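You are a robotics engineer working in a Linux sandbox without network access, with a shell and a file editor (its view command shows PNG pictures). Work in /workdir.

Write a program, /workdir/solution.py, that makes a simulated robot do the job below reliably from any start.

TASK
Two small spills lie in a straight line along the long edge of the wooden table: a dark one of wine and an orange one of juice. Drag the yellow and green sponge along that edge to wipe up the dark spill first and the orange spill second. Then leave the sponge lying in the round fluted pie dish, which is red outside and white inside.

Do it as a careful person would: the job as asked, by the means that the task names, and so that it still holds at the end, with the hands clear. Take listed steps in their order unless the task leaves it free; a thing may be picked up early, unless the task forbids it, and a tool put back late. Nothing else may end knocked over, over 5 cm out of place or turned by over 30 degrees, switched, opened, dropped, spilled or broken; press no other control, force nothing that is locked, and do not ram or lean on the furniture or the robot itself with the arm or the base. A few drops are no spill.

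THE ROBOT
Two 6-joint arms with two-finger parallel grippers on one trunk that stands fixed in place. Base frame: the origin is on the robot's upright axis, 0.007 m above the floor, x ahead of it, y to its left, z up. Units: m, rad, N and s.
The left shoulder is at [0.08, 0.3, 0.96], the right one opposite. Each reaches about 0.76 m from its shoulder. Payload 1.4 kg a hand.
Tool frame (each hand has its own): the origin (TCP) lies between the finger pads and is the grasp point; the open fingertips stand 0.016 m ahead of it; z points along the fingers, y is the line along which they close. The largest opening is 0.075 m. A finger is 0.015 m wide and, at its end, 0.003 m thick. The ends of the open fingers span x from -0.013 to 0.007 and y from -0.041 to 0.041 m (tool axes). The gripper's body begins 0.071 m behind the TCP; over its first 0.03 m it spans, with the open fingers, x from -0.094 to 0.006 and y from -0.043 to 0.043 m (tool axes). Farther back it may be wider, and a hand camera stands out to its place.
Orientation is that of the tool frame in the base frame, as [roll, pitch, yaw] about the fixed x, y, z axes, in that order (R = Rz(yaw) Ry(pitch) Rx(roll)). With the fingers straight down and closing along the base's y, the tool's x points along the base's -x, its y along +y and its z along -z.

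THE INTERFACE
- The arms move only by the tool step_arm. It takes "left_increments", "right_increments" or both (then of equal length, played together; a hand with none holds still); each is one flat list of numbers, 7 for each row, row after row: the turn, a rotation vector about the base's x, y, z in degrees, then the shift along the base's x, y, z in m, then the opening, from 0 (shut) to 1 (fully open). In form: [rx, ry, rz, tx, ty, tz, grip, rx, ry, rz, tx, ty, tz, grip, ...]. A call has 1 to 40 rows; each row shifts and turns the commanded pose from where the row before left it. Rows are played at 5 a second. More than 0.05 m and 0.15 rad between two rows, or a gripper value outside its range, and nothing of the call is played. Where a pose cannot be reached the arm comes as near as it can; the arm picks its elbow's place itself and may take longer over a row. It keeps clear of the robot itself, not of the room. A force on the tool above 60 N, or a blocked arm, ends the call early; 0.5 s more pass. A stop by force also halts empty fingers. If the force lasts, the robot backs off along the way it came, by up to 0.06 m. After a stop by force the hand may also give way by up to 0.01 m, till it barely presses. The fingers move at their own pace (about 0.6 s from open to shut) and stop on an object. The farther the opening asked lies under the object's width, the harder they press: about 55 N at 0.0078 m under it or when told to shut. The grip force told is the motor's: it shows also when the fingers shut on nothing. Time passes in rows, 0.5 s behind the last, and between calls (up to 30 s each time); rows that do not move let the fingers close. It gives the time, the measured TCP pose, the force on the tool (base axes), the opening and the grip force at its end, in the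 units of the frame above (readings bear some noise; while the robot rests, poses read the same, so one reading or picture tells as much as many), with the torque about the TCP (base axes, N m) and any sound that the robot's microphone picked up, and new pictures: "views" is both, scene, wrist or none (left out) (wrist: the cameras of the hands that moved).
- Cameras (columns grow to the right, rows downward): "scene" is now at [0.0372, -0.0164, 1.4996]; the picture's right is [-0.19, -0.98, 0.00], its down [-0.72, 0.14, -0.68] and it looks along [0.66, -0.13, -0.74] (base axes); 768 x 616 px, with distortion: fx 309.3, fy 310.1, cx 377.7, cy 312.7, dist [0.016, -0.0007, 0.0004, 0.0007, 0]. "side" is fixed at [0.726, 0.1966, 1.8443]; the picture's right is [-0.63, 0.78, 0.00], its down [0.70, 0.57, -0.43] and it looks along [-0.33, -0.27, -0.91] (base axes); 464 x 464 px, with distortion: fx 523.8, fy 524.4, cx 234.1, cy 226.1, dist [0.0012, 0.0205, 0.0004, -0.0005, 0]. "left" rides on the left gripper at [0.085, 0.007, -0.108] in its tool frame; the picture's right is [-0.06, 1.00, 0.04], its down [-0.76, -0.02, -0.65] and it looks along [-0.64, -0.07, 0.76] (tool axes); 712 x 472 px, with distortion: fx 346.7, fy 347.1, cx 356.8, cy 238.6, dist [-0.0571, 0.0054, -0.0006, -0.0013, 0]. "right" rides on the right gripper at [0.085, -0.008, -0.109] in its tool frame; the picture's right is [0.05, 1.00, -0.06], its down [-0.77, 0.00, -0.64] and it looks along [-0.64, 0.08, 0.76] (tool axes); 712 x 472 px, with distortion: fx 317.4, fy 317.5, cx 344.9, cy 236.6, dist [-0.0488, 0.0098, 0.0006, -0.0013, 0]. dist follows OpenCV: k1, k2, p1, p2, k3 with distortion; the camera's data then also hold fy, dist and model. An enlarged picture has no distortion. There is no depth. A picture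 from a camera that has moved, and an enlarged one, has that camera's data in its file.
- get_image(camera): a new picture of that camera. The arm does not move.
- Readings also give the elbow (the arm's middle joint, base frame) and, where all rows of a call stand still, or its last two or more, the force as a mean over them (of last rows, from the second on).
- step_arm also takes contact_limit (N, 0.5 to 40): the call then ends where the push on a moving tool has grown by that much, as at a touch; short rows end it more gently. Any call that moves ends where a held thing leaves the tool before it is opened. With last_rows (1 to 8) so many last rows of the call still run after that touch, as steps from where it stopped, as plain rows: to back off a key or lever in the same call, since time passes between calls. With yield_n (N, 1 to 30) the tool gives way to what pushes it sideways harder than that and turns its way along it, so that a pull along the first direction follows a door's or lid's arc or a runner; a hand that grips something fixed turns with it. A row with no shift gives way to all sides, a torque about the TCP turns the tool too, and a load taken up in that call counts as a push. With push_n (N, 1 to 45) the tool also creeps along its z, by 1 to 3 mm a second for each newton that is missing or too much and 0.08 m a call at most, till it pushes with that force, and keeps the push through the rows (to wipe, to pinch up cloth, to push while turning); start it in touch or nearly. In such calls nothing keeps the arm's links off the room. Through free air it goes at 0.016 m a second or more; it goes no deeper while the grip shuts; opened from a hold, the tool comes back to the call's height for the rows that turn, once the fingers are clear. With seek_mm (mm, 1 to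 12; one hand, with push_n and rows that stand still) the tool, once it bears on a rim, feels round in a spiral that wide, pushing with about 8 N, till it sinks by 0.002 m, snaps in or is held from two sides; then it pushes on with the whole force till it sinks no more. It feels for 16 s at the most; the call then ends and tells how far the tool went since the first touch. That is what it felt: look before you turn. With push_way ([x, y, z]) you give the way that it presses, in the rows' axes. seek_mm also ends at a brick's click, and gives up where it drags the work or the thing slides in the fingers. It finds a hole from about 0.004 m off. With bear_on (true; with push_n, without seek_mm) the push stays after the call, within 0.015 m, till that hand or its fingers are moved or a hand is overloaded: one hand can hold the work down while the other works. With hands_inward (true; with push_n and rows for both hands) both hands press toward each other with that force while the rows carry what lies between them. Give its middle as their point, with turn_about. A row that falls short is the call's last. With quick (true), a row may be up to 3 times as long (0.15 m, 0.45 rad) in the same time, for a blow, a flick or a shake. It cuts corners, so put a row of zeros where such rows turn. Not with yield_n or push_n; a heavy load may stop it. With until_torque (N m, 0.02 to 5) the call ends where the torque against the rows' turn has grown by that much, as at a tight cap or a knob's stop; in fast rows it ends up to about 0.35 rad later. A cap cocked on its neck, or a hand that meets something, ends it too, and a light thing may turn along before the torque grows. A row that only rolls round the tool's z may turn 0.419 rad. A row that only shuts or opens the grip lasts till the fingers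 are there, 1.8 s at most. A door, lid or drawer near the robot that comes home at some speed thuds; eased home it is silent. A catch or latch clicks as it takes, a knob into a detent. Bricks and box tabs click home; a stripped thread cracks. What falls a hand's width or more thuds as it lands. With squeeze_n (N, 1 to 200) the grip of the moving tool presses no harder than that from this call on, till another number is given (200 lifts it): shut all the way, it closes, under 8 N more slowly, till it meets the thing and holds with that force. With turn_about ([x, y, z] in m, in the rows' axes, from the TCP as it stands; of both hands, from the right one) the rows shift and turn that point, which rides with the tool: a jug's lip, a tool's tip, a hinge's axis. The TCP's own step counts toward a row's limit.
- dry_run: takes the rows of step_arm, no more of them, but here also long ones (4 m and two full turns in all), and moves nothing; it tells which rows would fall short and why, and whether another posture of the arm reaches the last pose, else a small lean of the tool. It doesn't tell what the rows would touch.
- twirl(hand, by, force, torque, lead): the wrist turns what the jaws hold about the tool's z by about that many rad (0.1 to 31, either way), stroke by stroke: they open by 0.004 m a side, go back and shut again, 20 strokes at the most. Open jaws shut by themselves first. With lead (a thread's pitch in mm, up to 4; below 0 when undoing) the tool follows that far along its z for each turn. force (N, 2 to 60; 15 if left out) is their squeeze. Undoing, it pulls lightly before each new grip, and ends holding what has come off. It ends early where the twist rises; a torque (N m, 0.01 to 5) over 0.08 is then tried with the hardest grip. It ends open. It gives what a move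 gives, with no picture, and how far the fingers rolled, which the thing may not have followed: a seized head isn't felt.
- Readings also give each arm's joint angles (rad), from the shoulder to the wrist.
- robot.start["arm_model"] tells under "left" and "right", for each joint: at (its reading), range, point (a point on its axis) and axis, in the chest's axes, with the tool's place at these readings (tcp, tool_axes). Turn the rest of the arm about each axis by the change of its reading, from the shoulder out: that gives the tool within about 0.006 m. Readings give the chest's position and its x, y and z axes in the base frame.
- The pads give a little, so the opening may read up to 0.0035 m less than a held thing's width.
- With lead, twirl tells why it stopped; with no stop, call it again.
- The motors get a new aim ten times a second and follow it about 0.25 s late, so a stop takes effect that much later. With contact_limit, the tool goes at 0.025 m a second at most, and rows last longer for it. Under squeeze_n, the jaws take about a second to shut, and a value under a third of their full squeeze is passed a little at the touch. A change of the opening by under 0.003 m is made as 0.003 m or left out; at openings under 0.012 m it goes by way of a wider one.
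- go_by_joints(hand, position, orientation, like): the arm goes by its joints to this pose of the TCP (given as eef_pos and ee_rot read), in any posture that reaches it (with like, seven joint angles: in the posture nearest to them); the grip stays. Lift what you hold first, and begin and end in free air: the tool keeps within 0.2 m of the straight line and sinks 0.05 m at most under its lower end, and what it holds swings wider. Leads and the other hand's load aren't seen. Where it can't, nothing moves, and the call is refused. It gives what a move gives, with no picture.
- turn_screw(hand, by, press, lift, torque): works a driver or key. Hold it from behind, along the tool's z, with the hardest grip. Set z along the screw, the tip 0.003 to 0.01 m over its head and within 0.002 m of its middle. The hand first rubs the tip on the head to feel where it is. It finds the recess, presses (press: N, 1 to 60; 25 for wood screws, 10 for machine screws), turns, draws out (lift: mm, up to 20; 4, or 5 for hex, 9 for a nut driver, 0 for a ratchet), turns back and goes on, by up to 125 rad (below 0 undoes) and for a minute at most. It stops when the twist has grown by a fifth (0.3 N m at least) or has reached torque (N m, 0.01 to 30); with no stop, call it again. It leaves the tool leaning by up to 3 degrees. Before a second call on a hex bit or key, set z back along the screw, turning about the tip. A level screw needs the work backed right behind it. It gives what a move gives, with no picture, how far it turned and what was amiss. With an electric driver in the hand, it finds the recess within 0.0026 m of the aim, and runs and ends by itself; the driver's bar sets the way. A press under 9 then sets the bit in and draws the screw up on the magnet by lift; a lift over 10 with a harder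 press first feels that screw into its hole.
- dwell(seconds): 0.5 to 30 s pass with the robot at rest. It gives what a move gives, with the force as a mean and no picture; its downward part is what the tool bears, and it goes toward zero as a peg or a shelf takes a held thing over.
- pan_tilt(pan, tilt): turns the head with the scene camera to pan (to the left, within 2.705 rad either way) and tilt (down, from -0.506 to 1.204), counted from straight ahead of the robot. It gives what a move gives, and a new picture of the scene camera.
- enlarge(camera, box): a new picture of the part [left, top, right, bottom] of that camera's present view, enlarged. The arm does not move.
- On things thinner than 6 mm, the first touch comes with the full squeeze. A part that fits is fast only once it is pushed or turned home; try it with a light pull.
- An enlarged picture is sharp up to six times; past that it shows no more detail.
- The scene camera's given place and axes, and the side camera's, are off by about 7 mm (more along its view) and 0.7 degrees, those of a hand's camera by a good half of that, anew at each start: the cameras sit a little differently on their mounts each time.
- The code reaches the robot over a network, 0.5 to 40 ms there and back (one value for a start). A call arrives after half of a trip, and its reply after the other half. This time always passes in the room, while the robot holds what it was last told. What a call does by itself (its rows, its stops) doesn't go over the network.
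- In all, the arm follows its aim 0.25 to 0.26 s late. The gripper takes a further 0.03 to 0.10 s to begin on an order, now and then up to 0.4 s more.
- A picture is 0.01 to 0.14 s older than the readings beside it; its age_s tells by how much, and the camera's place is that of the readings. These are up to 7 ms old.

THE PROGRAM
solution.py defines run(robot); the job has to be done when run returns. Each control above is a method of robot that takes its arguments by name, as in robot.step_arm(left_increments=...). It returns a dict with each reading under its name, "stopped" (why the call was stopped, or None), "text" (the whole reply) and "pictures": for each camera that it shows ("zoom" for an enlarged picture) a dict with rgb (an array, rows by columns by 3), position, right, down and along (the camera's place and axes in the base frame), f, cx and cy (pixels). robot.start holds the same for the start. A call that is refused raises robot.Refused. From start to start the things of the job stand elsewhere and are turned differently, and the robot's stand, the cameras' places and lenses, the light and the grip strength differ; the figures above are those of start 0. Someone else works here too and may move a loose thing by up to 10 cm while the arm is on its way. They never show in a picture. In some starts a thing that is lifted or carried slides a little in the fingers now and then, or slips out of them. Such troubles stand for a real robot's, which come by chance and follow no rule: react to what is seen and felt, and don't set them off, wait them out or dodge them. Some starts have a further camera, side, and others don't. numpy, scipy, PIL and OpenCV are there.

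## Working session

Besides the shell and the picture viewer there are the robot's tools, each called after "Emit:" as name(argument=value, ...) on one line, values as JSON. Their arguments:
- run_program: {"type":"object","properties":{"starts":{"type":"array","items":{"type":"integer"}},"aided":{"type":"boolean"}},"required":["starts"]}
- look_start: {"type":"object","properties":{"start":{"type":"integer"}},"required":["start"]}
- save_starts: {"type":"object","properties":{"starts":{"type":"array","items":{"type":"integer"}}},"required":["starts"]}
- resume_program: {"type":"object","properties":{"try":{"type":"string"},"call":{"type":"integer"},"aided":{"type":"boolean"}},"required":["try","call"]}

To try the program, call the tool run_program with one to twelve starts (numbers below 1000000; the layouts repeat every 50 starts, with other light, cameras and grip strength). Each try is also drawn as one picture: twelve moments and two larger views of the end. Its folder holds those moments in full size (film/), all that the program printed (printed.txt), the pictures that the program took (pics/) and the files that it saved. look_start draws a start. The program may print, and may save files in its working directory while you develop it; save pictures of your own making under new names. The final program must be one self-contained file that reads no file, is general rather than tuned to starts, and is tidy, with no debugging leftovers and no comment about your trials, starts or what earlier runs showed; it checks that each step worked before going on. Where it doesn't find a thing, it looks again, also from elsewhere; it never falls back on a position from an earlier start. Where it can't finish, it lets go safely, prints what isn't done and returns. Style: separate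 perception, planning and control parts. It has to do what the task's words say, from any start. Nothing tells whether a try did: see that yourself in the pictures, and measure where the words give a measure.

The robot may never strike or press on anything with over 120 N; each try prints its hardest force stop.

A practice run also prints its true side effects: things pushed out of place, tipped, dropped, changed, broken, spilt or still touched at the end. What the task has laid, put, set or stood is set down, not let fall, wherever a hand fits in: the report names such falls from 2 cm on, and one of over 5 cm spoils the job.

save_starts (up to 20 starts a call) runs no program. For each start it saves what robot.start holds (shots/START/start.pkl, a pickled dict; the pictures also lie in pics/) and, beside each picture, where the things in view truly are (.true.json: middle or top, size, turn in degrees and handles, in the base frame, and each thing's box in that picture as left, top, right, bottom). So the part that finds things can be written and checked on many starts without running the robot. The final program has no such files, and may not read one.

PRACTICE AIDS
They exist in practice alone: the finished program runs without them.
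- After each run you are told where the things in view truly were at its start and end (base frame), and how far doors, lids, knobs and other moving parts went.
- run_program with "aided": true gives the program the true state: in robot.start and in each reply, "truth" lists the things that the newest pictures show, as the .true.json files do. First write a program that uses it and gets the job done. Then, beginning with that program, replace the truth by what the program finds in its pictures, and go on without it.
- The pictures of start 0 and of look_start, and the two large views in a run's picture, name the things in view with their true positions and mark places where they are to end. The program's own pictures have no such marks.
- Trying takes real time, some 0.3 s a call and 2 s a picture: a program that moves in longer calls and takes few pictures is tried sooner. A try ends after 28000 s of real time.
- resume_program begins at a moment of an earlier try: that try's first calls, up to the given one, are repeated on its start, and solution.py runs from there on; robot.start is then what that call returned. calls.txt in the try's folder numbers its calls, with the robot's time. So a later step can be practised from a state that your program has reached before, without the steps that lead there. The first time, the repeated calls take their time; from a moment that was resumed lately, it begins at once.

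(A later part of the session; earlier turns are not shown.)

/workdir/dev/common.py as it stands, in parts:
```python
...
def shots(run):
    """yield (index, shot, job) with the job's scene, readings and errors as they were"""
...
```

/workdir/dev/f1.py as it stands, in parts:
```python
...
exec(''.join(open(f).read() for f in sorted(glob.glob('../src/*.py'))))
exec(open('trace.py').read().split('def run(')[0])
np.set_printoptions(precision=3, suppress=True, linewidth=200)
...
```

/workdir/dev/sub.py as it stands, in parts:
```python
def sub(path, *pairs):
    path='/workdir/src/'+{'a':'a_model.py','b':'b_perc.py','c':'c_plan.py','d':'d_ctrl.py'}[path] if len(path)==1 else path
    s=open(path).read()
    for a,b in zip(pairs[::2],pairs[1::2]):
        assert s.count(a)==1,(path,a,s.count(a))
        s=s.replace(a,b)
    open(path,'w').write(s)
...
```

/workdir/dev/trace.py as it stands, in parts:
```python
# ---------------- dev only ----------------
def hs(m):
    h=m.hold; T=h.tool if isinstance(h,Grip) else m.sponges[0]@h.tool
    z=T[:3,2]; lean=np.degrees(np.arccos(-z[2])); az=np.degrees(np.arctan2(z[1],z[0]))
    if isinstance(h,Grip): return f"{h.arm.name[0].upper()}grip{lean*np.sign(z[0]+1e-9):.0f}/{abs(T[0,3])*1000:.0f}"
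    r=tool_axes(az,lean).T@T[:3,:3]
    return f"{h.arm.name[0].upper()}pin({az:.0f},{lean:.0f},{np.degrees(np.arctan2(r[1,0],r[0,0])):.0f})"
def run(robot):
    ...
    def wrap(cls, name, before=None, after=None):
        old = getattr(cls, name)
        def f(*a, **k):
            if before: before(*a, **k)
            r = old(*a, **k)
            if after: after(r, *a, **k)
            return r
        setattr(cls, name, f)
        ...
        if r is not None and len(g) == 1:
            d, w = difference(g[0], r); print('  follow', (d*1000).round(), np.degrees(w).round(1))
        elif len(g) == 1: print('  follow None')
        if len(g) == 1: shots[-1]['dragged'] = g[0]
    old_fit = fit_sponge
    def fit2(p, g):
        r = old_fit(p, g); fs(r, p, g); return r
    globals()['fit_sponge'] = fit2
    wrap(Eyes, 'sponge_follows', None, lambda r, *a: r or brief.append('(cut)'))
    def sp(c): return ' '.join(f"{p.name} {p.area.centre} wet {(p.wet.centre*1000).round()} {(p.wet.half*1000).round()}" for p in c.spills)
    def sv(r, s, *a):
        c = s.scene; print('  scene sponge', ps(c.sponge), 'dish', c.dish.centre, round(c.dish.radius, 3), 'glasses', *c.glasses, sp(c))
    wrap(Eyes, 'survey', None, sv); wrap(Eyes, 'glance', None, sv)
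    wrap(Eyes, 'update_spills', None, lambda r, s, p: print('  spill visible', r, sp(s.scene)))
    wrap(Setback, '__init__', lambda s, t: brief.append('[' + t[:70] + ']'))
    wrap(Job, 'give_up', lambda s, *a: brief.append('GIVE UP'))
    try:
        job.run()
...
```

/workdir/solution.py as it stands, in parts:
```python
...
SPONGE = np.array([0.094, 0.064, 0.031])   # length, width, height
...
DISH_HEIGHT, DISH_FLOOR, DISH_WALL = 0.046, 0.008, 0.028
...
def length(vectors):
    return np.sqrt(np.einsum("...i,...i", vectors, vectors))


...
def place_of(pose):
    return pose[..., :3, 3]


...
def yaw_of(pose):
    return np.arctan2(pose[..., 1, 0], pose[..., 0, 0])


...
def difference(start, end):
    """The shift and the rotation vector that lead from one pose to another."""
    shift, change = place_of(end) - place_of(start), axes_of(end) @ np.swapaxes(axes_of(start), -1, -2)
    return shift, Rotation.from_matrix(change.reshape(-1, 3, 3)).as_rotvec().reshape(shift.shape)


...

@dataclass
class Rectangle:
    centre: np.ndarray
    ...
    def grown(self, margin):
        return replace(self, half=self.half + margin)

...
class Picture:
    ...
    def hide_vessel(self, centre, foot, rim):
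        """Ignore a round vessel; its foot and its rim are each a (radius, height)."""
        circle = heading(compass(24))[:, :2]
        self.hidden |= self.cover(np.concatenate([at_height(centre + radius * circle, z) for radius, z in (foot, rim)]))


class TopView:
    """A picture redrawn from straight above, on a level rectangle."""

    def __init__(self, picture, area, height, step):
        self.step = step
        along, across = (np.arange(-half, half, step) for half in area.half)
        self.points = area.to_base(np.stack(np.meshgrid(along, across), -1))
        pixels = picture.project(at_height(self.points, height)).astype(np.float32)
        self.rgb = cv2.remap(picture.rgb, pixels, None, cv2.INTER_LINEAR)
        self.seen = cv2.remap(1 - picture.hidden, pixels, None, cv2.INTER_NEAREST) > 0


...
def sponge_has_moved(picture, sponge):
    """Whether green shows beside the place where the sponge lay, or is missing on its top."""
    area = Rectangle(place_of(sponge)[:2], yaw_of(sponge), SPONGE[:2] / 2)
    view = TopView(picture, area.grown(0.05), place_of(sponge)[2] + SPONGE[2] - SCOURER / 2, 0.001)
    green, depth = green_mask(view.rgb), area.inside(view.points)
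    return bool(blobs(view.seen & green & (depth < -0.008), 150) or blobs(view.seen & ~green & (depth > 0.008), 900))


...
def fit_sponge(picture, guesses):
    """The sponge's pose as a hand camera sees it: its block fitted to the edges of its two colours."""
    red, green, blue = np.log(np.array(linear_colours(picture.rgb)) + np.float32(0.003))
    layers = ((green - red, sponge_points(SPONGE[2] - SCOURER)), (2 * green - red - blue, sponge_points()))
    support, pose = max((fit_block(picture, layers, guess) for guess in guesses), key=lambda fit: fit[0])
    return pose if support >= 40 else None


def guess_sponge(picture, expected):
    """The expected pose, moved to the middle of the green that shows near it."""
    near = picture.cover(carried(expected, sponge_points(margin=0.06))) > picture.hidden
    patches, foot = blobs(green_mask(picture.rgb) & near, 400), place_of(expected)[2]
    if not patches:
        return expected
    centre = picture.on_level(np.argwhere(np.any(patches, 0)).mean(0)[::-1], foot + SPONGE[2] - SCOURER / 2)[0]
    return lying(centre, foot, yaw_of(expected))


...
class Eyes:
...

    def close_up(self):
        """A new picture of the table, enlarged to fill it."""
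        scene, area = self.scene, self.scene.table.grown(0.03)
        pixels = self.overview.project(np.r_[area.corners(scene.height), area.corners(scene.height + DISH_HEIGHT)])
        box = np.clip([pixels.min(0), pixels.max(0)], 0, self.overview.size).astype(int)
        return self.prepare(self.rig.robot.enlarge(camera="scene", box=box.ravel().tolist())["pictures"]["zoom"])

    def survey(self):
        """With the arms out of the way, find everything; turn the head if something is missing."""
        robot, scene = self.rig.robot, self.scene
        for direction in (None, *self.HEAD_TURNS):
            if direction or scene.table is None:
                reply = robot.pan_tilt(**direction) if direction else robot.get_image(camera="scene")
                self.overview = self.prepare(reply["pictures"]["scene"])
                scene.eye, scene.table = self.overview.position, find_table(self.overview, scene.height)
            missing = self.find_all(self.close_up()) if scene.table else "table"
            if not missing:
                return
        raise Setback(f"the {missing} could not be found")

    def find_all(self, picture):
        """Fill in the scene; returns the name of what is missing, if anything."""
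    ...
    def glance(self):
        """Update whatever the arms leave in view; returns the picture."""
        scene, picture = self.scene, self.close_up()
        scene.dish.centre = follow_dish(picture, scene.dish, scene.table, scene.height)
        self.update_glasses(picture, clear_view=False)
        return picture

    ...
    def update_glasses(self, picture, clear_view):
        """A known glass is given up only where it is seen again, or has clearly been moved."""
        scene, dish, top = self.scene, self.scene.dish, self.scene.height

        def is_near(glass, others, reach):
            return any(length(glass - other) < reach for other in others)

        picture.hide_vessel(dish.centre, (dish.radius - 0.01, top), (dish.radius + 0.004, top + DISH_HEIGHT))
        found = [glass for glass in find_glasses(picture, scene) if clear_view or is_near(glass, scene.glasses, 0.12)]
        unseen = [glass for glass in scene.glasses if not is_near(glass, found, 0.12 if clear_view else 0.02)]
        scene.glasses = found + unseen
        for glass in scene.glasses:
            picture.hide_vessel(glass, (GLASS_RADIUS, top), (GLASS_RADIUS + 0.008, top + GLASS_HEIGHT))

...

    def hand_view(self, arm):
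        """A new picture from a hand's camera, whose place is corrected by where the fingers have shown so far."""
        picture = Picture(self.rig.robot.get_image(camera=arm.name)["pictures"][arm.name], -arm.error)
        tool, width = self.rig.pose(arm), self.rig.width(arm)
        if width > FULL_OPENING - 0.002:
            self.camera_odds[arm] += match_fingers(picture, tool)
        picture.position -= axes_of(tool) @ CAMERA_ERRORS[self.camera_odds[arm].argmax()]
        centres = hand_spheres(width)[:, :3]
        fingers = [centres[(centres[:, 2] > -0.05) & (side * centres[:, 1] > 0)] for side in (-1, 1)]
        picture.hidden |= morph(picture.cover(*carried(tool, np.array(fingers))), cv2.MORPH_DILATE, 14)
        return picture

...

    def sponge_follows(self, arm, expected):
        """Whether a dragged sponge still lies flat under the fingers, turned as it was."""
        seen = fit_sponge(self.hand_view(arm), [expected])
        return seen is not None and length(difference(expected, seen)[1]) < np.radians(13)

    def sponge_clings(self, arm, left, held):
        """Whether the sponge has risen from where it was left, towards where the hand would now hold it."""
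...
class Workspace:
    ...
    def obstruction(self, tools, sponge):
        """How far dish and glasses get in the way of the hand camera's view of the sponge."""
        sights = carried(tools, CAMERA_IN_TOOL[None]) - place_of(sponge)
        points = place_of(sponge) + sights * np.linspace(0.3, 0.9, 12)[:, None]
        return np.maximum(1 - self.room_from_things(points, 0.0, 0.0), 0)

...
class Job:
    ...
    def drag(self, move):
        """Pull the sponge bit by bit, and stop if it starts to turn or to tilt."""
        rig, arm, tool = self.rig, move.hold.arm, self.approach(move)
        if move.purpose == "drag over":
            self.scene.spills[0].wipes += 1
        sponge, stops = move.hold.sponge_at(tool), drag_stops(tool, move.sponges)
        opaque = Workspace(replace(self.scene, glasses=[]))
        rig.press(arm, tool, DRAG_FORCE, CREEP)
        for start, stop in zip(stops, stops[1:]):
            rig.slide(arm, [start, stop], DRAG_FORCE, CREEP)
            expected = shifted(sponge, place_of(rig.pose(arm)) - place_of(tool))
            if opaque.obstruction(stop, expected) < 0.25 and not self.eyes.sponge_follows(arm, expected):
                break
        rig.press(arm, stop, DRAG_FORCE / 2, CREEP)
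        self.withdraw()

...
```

View /workdir/m.png

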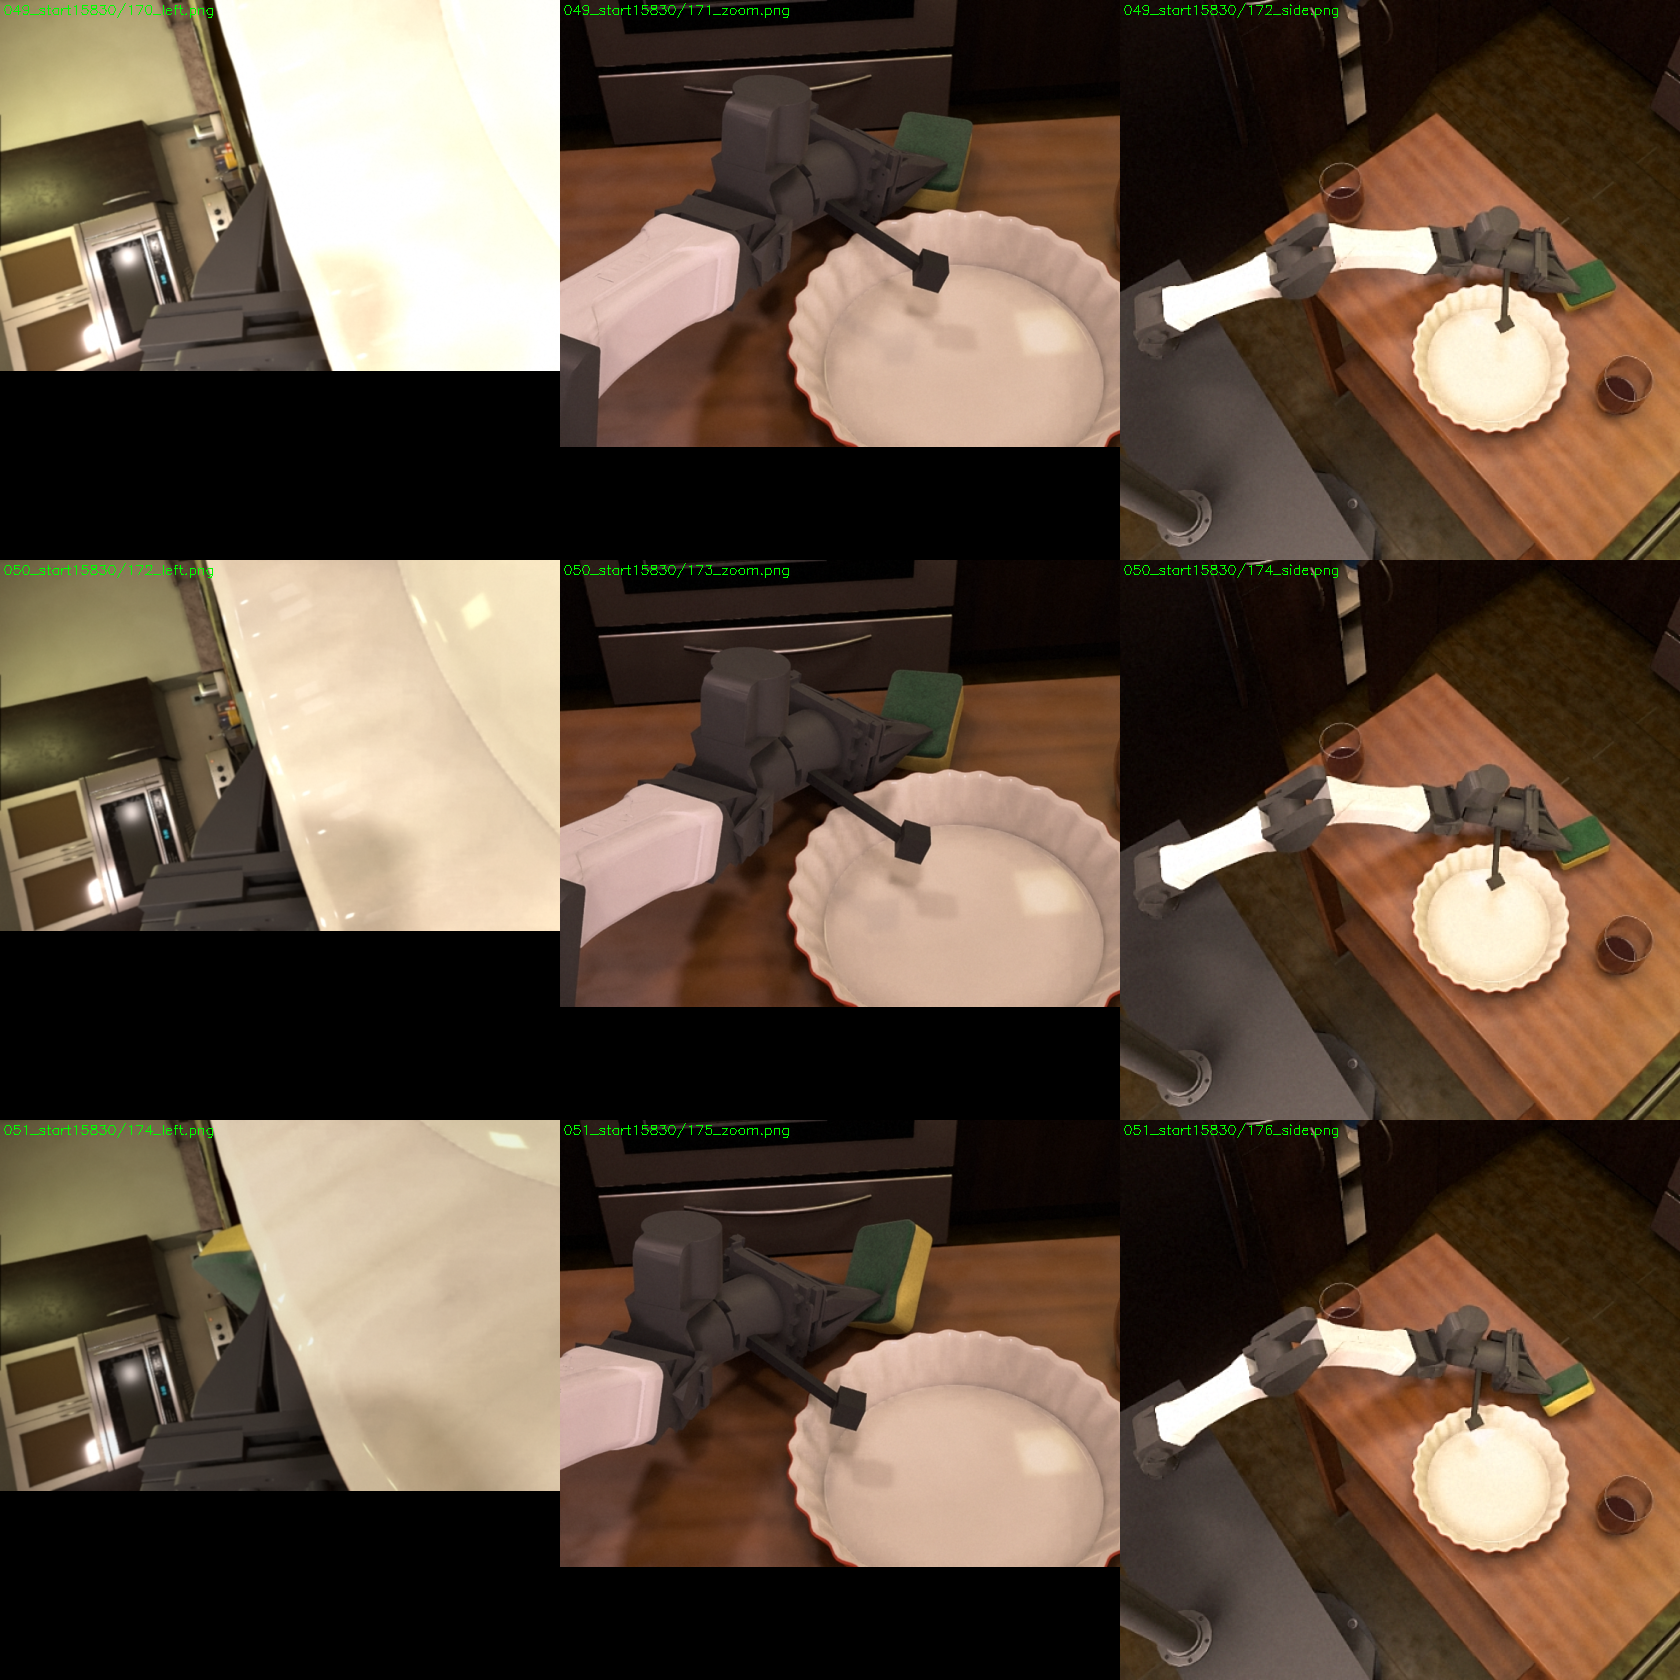

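```bash
cd /workdir/dev && cat sub.py && cat > e6.py <<'E'
from sub import *
sub('b', '''    def close_up(self):
        """A new picture of the table, enlarged to fill it."""
        scene, area = self.scene, self.scene.table.grown(0.03)
''', '''    def close_up(self, area):
        """A new picture of an area of the table, enlarged to fill it."""
        scene, area = self.scene, area.grown(0.03)
''', 'self.find_all(self.close_up())', 'self.find_all(self.close_up(scene.table))',
'scene, picture = self.scene, self.close_up()', 'scene, picture = self.scene, self.close_up(self.scene.table)',
'''    area = Rectangle(place_of(sponge)[:2], yaw_of(sponge), SPONGE[:2] / 2)
    view''', '''    area = footprint(sponge)
    view''',
'''    def sponge_follows(self, arm, expected):
        """Whether a dragged sponge still lies flat under the fingers, turned as it was."""
        seen = fit_sponge(self.hand_view(arm), [expected])
        return seen is not None and length(difference(expected, seen)[1]) < np.radians(13)

''', '',
'''def guess_sponge(picture, expected):''', '''def sponge_follows(picture, expected):
    """Whether a dragged sponge still lies flat under the fingers, turned as it was."""
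    seen = fit_sponge(picture, [expected])
    return seen is not None and length(difference(expected, seen)[1]) < np.radians(13)


def guess_sponge(picture, expected):''',
'''    def hand_view(self, arm):''', '''    def head_view(self, sponge):
        """A new picture of the sponge from the head, for where a hand's camera cannot see it."""
        picture = self.close_up(footprint(sponge).grown(0.08))
        picture.hide_dish(self.scene.dish, self.scene.height)
        return picture

    def hand_view(self, arm):''',
'''        scene, dish, top = self.scene, self.scene.dish, self.scene.height
''', '''        scene, top = self.scene, self.scene.height
''',
'''        picture.hide_vessel(dish.centre, (dish.radius - 0.01, top), (dish.radius + 0.004, top + DISH_HEIGHT))
''', '''        picture.hide_dish(scene.dish, top)
''',
'''

class TopView:''', '''
    def hide_dish(self, dish, height):
        self.hide_vessel(dish.centre, (dish.radius - 0.01, height), (dish.radius + 0.004, height + DISH_HEIGHT))


class TopView:''',
'''"""The sponge's pose as a hand camera sees it: its block''', '''"""The sponge's pose in a close view: its block''')
sub('a', '''@dataclass
class Dish:''', '''def footprint(sponge):
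    return Rectangle(place_of(sponge)[:2], yaw_of(sponge), SPONGE[:2] / 2)


@dataclass
class Dish:''')
sub('d', '''            if opaque.obstruction(stop, expected) < 0.25 and not self.eyes.sponge_follows(arm, expected):
                break
''', '''            in_view = opaque.obstruction(stop, expected) < 0.25
            if not sponge_follows(self.eyes.hand_view(arm) if in_view else self.eyes.head_view(expected), expected):
                break
''')
t=open('trace.py').read()
t=t.replace("""    wrap(Eyes, 'sponge_follows', None, lambda r, *a: r or brief.append('(cut)'))
""","""    old_follows = sponge_follows
    def follows2(p, e):
        head = shots[-1]['name'] == 'enlarge'
        r = old_follows(p, e)
        if BOTH and not head: old_follows(job.eyes.head_view(e), e)
        if not r: brief.append('(headcut)' if head else '(cut)')
        elif head: brief.append('h')
        return r
    globals()['sponge_follows'] = follows2
""").replace("def hs(m):","BOTH = True\ndef hs(m):")
open('trace.py','w').write(t)
E
python e6.py && cd .. && cat src/*.py dev/trace.py > solution.py && python -c "import solution" && grep -c "^drag" runs/04[145]_*/log.txt | grep -v ":0"
```

```text
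def sub(path, *pairs):
    path='/workdir/src/'+{'a':'a_model.py','b':'b_perc.py','c':'c_plan.py','d':'d_ctrl.py'}[path] if len(path)==1 else path
    s=open(path).read()
    for a,b in zip(pairs[::2],pairs[1::2]):
        assert s.count(a)==1,(path,a,s.count(a))
        s=s.replace(a,b)
    open(path,'w').write(s)
def cut(path, start, end, new):
    path='/workdir/src/'+{'a':'a_model.py','b':'b_perc.py','c':'c_plan.py','d':'d_ctrl.py'}[path] if len(path)==1 else path
    s=open(path).read(); assert s.count(start)==1,(start,s.count(start))
    i=s.index(start); j=s.index(end,i+1) if end else len(s)
    open(path,'w').write(s[:i]+new+s[j:])
runs/041_start302/log.txt:1
runs/041_start304/log.txt:1
runs/041_start306/log.txt:2
runs/041_start307/log.txt:1
runs/041_start308/log.txt:1
runs/041_start309/log.txt:1
runs/041_start311/log.txt:1
runs/044_start312/log.txt:1
runs/044_start313/log.txt:1
runs/044_start315/log.txt:1
runs/044_start316/log.txt:2
runs/044_start317/log.txt:2
runs/044_start318/log.txt:3
runs/044_start319/log.txt:1
runs/044_start322/log.txt:1
runs/045_start324/log.txt:2
runs/045_start326/log.txt:1
runs/045_start327/log.txt:1
runs/045_start328/log.txt:1
runs/045_start329/log.txt:1
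runs/045_start330/log.txt:5
runs/045_start331/log.txt:4
runs/045_start334/log.txt:1
runs/045_start335/log.txt:1
```

Emit:
run_program(starts=[430,480,530,431,481,418,468,424,406,416,417,440], aided=true)

```text
start 430: the program ran to its end; ended at 329 s after 224 calls; force stops 0; side effects: none; picture: runs/052_start430/film.png
truly, at the start (base frame, m): sponge middle [0.427, 0.121, 0.91]; pie dish middle [0.505, -0.082, 0.916], turned 93.0 degrees; wine glass middle [0.471, 0.321, 0.946], turned -60.0 degrees; wine glass middle [0.64, -0.252, 0.946], turned -68.0 degrees
truly, at the end (base frame, m): sponge middle [0.479, -0.066, 0.917]; pie dish middle [0.505, -0.082, 0.916], turned 93.0 degrees; wine glass middle [0.471, 0.321, 0.946], turned -60.0 degrees
Lpin(-15,35,88) Lgrip-15/0 aside Lgrip42/32 wipe:wine aside Lpin(-45,62,-88) h h h h Rpin(15,54,88):juice Lpin(-45,62,-88):juice h h h Rpin(45,45,-88) Lgrip35/0 place

start 480: the program ran to its end; ended at 354 s after 228 calls; force stops 0; side effects: none; picture: runs/052_start480/film.png
truly, at the start (base frame, m): sponge middle [0.427, 0.121, 0.91]; pie dish middle [0.505, -0.082, 0.916], turned 93.0 degrees; wine glass middle [0.471, 0.321, 0.946], turned -60.0 degrees; wine glass middle [0.64, -0.252, 0.946], turned -68.0 degrees
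truly, at the end (base frame, m): sponge middle [0.498, -0.081, 0.917]; pie dish middle [0.505, -0.082, 0.916], turned 93.0 degrees; wine glass middle [0.471, 0.321, 0.946], turned -60.0 degrees
Lgrip-15/0 [the hand's camera does not show the sponge where it was] Lgrip0/20 [the sponge or the dish has been moved] Lgrip0/0 aside Lgrip42/0 aside Lpin(-15,45,88):wine Rpin(45,54,-88):juice [the hand has no room at the sponge] Lpin(-45,68,-88) h h h Rpin(0,54,88):juice Lpin(-15,62,-88) (headcut) Lpin(-45,54,70) Lgrip42/20 place

start 530: the program ran to its end; ended at 376 s after 253 calls; force stops 0; side effects: none; picture: runs/052_start530/film.png
truly, at the start (base frame, m): sponge middle [0.427, 0.121, 0.91]; pie dish middle [0.505, -0.082, 0.916], turned 93.0 degrees; wine glass middle [0.471, 0.321, 0.946], turned -60.0 degrees; wine glass middle [0.64, -0.252, 0.946], turned -68.0 degrees
truly, at the end (base frame, m): sponge middle [0.496, -0.076, 0.917]; pie dish middle [0.505, -0.082, 0.916], turned 93.0 degrees; wine glass middle [0.471, 0.321, 0.946], turned -60.0 degrees
Lgrip-15/0 (stop) aside Lgrip25/0 aside Lgrip42/32 (stop) wipe:wine aside Lgrip42/0 (stop) aside Lgrip42/20 (stop) aside Lpin(-45,54,70) Rpin(0,54,70):juice [the hand has no room at the sponge] Rpin(-0,54,88):juice Lpin(-15,54,-88) Lgrip42/20 (stop) place

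start 431: the program ran to its end; ended at 293 s after 191 calls; force stops 0; side effects: none; picture: runs/052_start431/film.png
truly, at the start (base frame, m): sponge middle [0.384, 0.268, 0.916]; pie dish middle [0.506, -0.031, 0.923], turned -7.0 degrees; wine glass middle [0.44, 0.4, 0.952], turned -47.0 degrees; wine glass middle [0.687, -0.156, 0.952], turned -25.0 degrees
truly, at the end (base frame, m): sponge middle [0.487, -0.012, 0.923]; pie dish middle [0.506, -0.031, 0.923], turned -7.0 degrees; wine glass middle [0.44, 0.4, 0.952], turned -47.0 degrees
Lgrip25/0 aside Lgrip42/20 wipe:wine aside Lpin(-45,62,-88):juice h h h Lpin(-45,68,-88) (headcut) Lpin(-45,68,-88) (headcut) Lpin(-45,54,70) Lgrip35/0 place

start 481: the program ran to its end; ended at 263 s after 173 calls; force stops 0; side effects: none; picture: runs/052_start481/film.png
truly, at the start (base frame, m): sponge middle [0.384, 0.268, 0.916]; pie dish middle [0.506, -0.031, 0.923], turned -7.0 degrees; wine glass middle [0.44, 0.4, 0.952], turned -47.0 degrees; wine glass middle [0.687, -0.156, 0.952], turned -25.0 degrees
truly, at the end (base frame, m): sponge middle [0.505, -0.018, 0.923]; pie dish middle [0.506, -0.031, 0.923], turned -7.0 degrees; wine glass middle [0.44, 0.4, 0.952], turned -47.0 degrees
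Lgrip25/0 aside Lgrip42/20 wipe:wine aside (reach) Lpin(-30,54,-88) h (headcut) Lpin(-45,62,-88):juice (headcut) Lpin(-45,54,70):juice Lpin(-0,54,-88) Lgrip42/20 place (reach)

start 418: the program ran to its end; ended at 322 s after 196 calls; force stops 0; side effects: none; picture: runs/052_start418/film.png
truly, at the start (base frame, m): sponge middle [0.824, -0.159, 0.92]; pie dish middle [0.815, 0.118, 0.928], turned 83.0 degrees; wine glass middle [0.612, 0.353, 0.956], turned 141.0 degrees; wine glass middle [0.738, -0.257, 0.956], turned 136.0 degrees
truly, at the end (base frame, m): sponge middle [0.771, 0.124, 0.928]; pie dish middle [0.815, 0.118, 0.928], turned 83.0 degrees
measure [the sponge lies at the limit of the arms' reach] Rpin(-5,80,-76) (cut) Rpin(-5,77,-76) [the hand has no room at the sponge] Rpin(-5,77,-76) (cut) Rpin(-5,77,-92) (cut) Rpin(-25,77,92) (cut) Rpin(-25,77,76) (cut) Rpin(-25,73,92) Rgrip42/20 wipe:wine aside Lgrip42/20 wipe:juice place

start 468: the program ran to its end; ended at 379 s after 239 calls; force stops 0; side effects: none; picture: runs/052_start468/film.png
truly, at the start (base frame, m): sponge middle [0.824, -0.159, 0.92]; pie dish middle [0.815, 0.118, 0.928], turned 83.0 degrees; wine glass middle [0.612, 0.353, 0.956], turned 141.0 degrees; wine glass middle [0.738, -0.257, 0.956], turned 136.0 degrees
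truly, at the end (base frame, m): sponge middle [0.774, 0.132, 0.928]; pie dish middle [0.813, 0.123, 0.928], turned 80.0 degrees
measure [the sponge lies at the limit of the arms' reach] Rpin(-5,80,-76) (cut) Rpin(-5,77,-76) (cut) Rpin(-10,77,-92) [the hand's camera does not show the sponge where it was] Rpin(-25,80,76) [the hand has no room at the sponge] Rpin(-5,80,-76) (cut) Rpin(-20,77,92) (cut) Rpin(-25,77,92) (cut) Rpin(-25,80,76) (cut) Rpin(-25,73,92) Rgrip42/20 wipe:wine aside Lgrip42/20 wipe:juice place

start 424: the program ran to its end; ended at 178 s after 123 calls; force stops 0; side effects: none; picture: runs/052_start424/film.png
truly, at the start (base frame, m): sponge middle [0.399, 0.057, 0.908]; pie dish middle [0.468, -0.215, 0.915], turned 89.0 degrees; wine glass middle [0.509, 0.204, 0.944], turned -90.0 degrees; wine glass middle [0.627, -0.379, 0.944], turned -83.0 degrees
truly, at the end (base frame, m): sponge middle [0.465, -0.214, 0.915]; pie dish middle [0.468, -0.215, 0.915], turned 89.0 degrees; wine glass middle [0.509, 0.204, 0.944], turned -90.0 degrees
Lgrip42/0 aside Rpin(60,54,-70):wine Rpin(0,54,-88) Rgrip42/20 wipe:juice place

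start 406: the program ran to its end; ended at 147 s after 111 calls; force stops 0; side effects: none; picture: runs/052_start406/film.png
truly, at the start (base frame, m): sponge middle [0.609, 0.137, 0.922]; pie dish middle [0.413, -0.187, 0.928], turned 77.0 degrees; wine glass middle [0.5, 0.186, 0.958], turned -72.0 degrees; wine glass middle [0.532, -0.351, 0.958], turned -100.0 degrees
truly, at the end (base frame, m): sponge middle [0.39, -0.197, 0.929]; pie dish middle [0.413, -0.187, 0.928], turned 77.0 degrees; wine glass middle [0.532, -0.351, 0.958], turned -100.0 degrees
Rpin(60,62,88):wine [the hand has no room at the sponge] Rpin(60,62,88):wine Rpin(30,45,-88):juice Rgrip42/20 (stop) place

start 416: the program ran to its end; ended at 123 s after 77 calls; force stops 0; side effects: none; picture: runs/052_start416/film.png
truly, at the start (base frame, m): sponge middle [0.61, -0.056, 0.912]; pie dish middle [0.706, 0.171, 0.918], turned -28.0 degrees; wine glass middle [0.576, 0.382, 0.948], turned 65.0 degrees; wine glass middle [0.639, -0.225, 0.948], turned 84.0 degrees
truly, at the end (base frame, m): sponge middle [0.698, 0.18, 0.919]; pie dish middle [0.706, 0.171, 0.918], turned -28.0 degrees; wine glass middle [0.576, 0.382, 0.948], turned 65.0 degrees
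Rpin(-0,54,-88) Lgrip42/20 wipe:wine wipe:juice place

start 417: the program ran to its end; ended at 162 s after 108 calls; force stops 0; side effects: none; picture: runs/052_start417/film.png
truly, at the start (base frame, m): sponge middle [0.748, -0.079, 0.911]; pie dish middle [0.666, 0.19, 0.917], turned 164.0 degrees; wine glass middle [0.535, 0.352, 0.948], turned 64.0 degrees; wine glass middle [0.675, -0.191, 0.948], turned 75.0 degrees
truly, at the end (base frame, m): sponge middle [0.652, 0.192, 0.918]; pie dish middle [0.666, 0.19, 0.917], turned 164.0 degrees; wine glass middle [0.535, 0.352, 0.948], turned 64.0 degrees
Rpin(-15,68,88) Rpin(15,54,-88) Lgrip42/20 wipe:wine wipe:juice place

start 440: the program ran to its end; ended at 173 s after 104 calls; force stops 0; side effects: none; picture: runs/052_start440/film.png
truly, at the start (base frame, m): sponge middle [0.67, -0.129, 0.912]; pie dish middle [0.67, 0.119, 0.917], turned 149.0 degrees; wine glass middle [0.529, 0.453, 0.948], turned 101.0 degrees; wine glass middle [0.571, -0.211, 0.948], turned 110.0 degrees
truly, at the end (base frame, m): sponge middle [0.636, 0.13, 0.918]; pie dish middle [0.67, 0.119, 0.917], turned 149.0 degrees; wine glass middle [0.529, 0.453, 0.948], turned 101.0 degrees
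Lpin(-60,62,88) [the hand has no room at the sponge] Rpin(-30,62,-70) Rgrip42/0 wipe:wine aside Lgrip42/0 wipe:juice place
```

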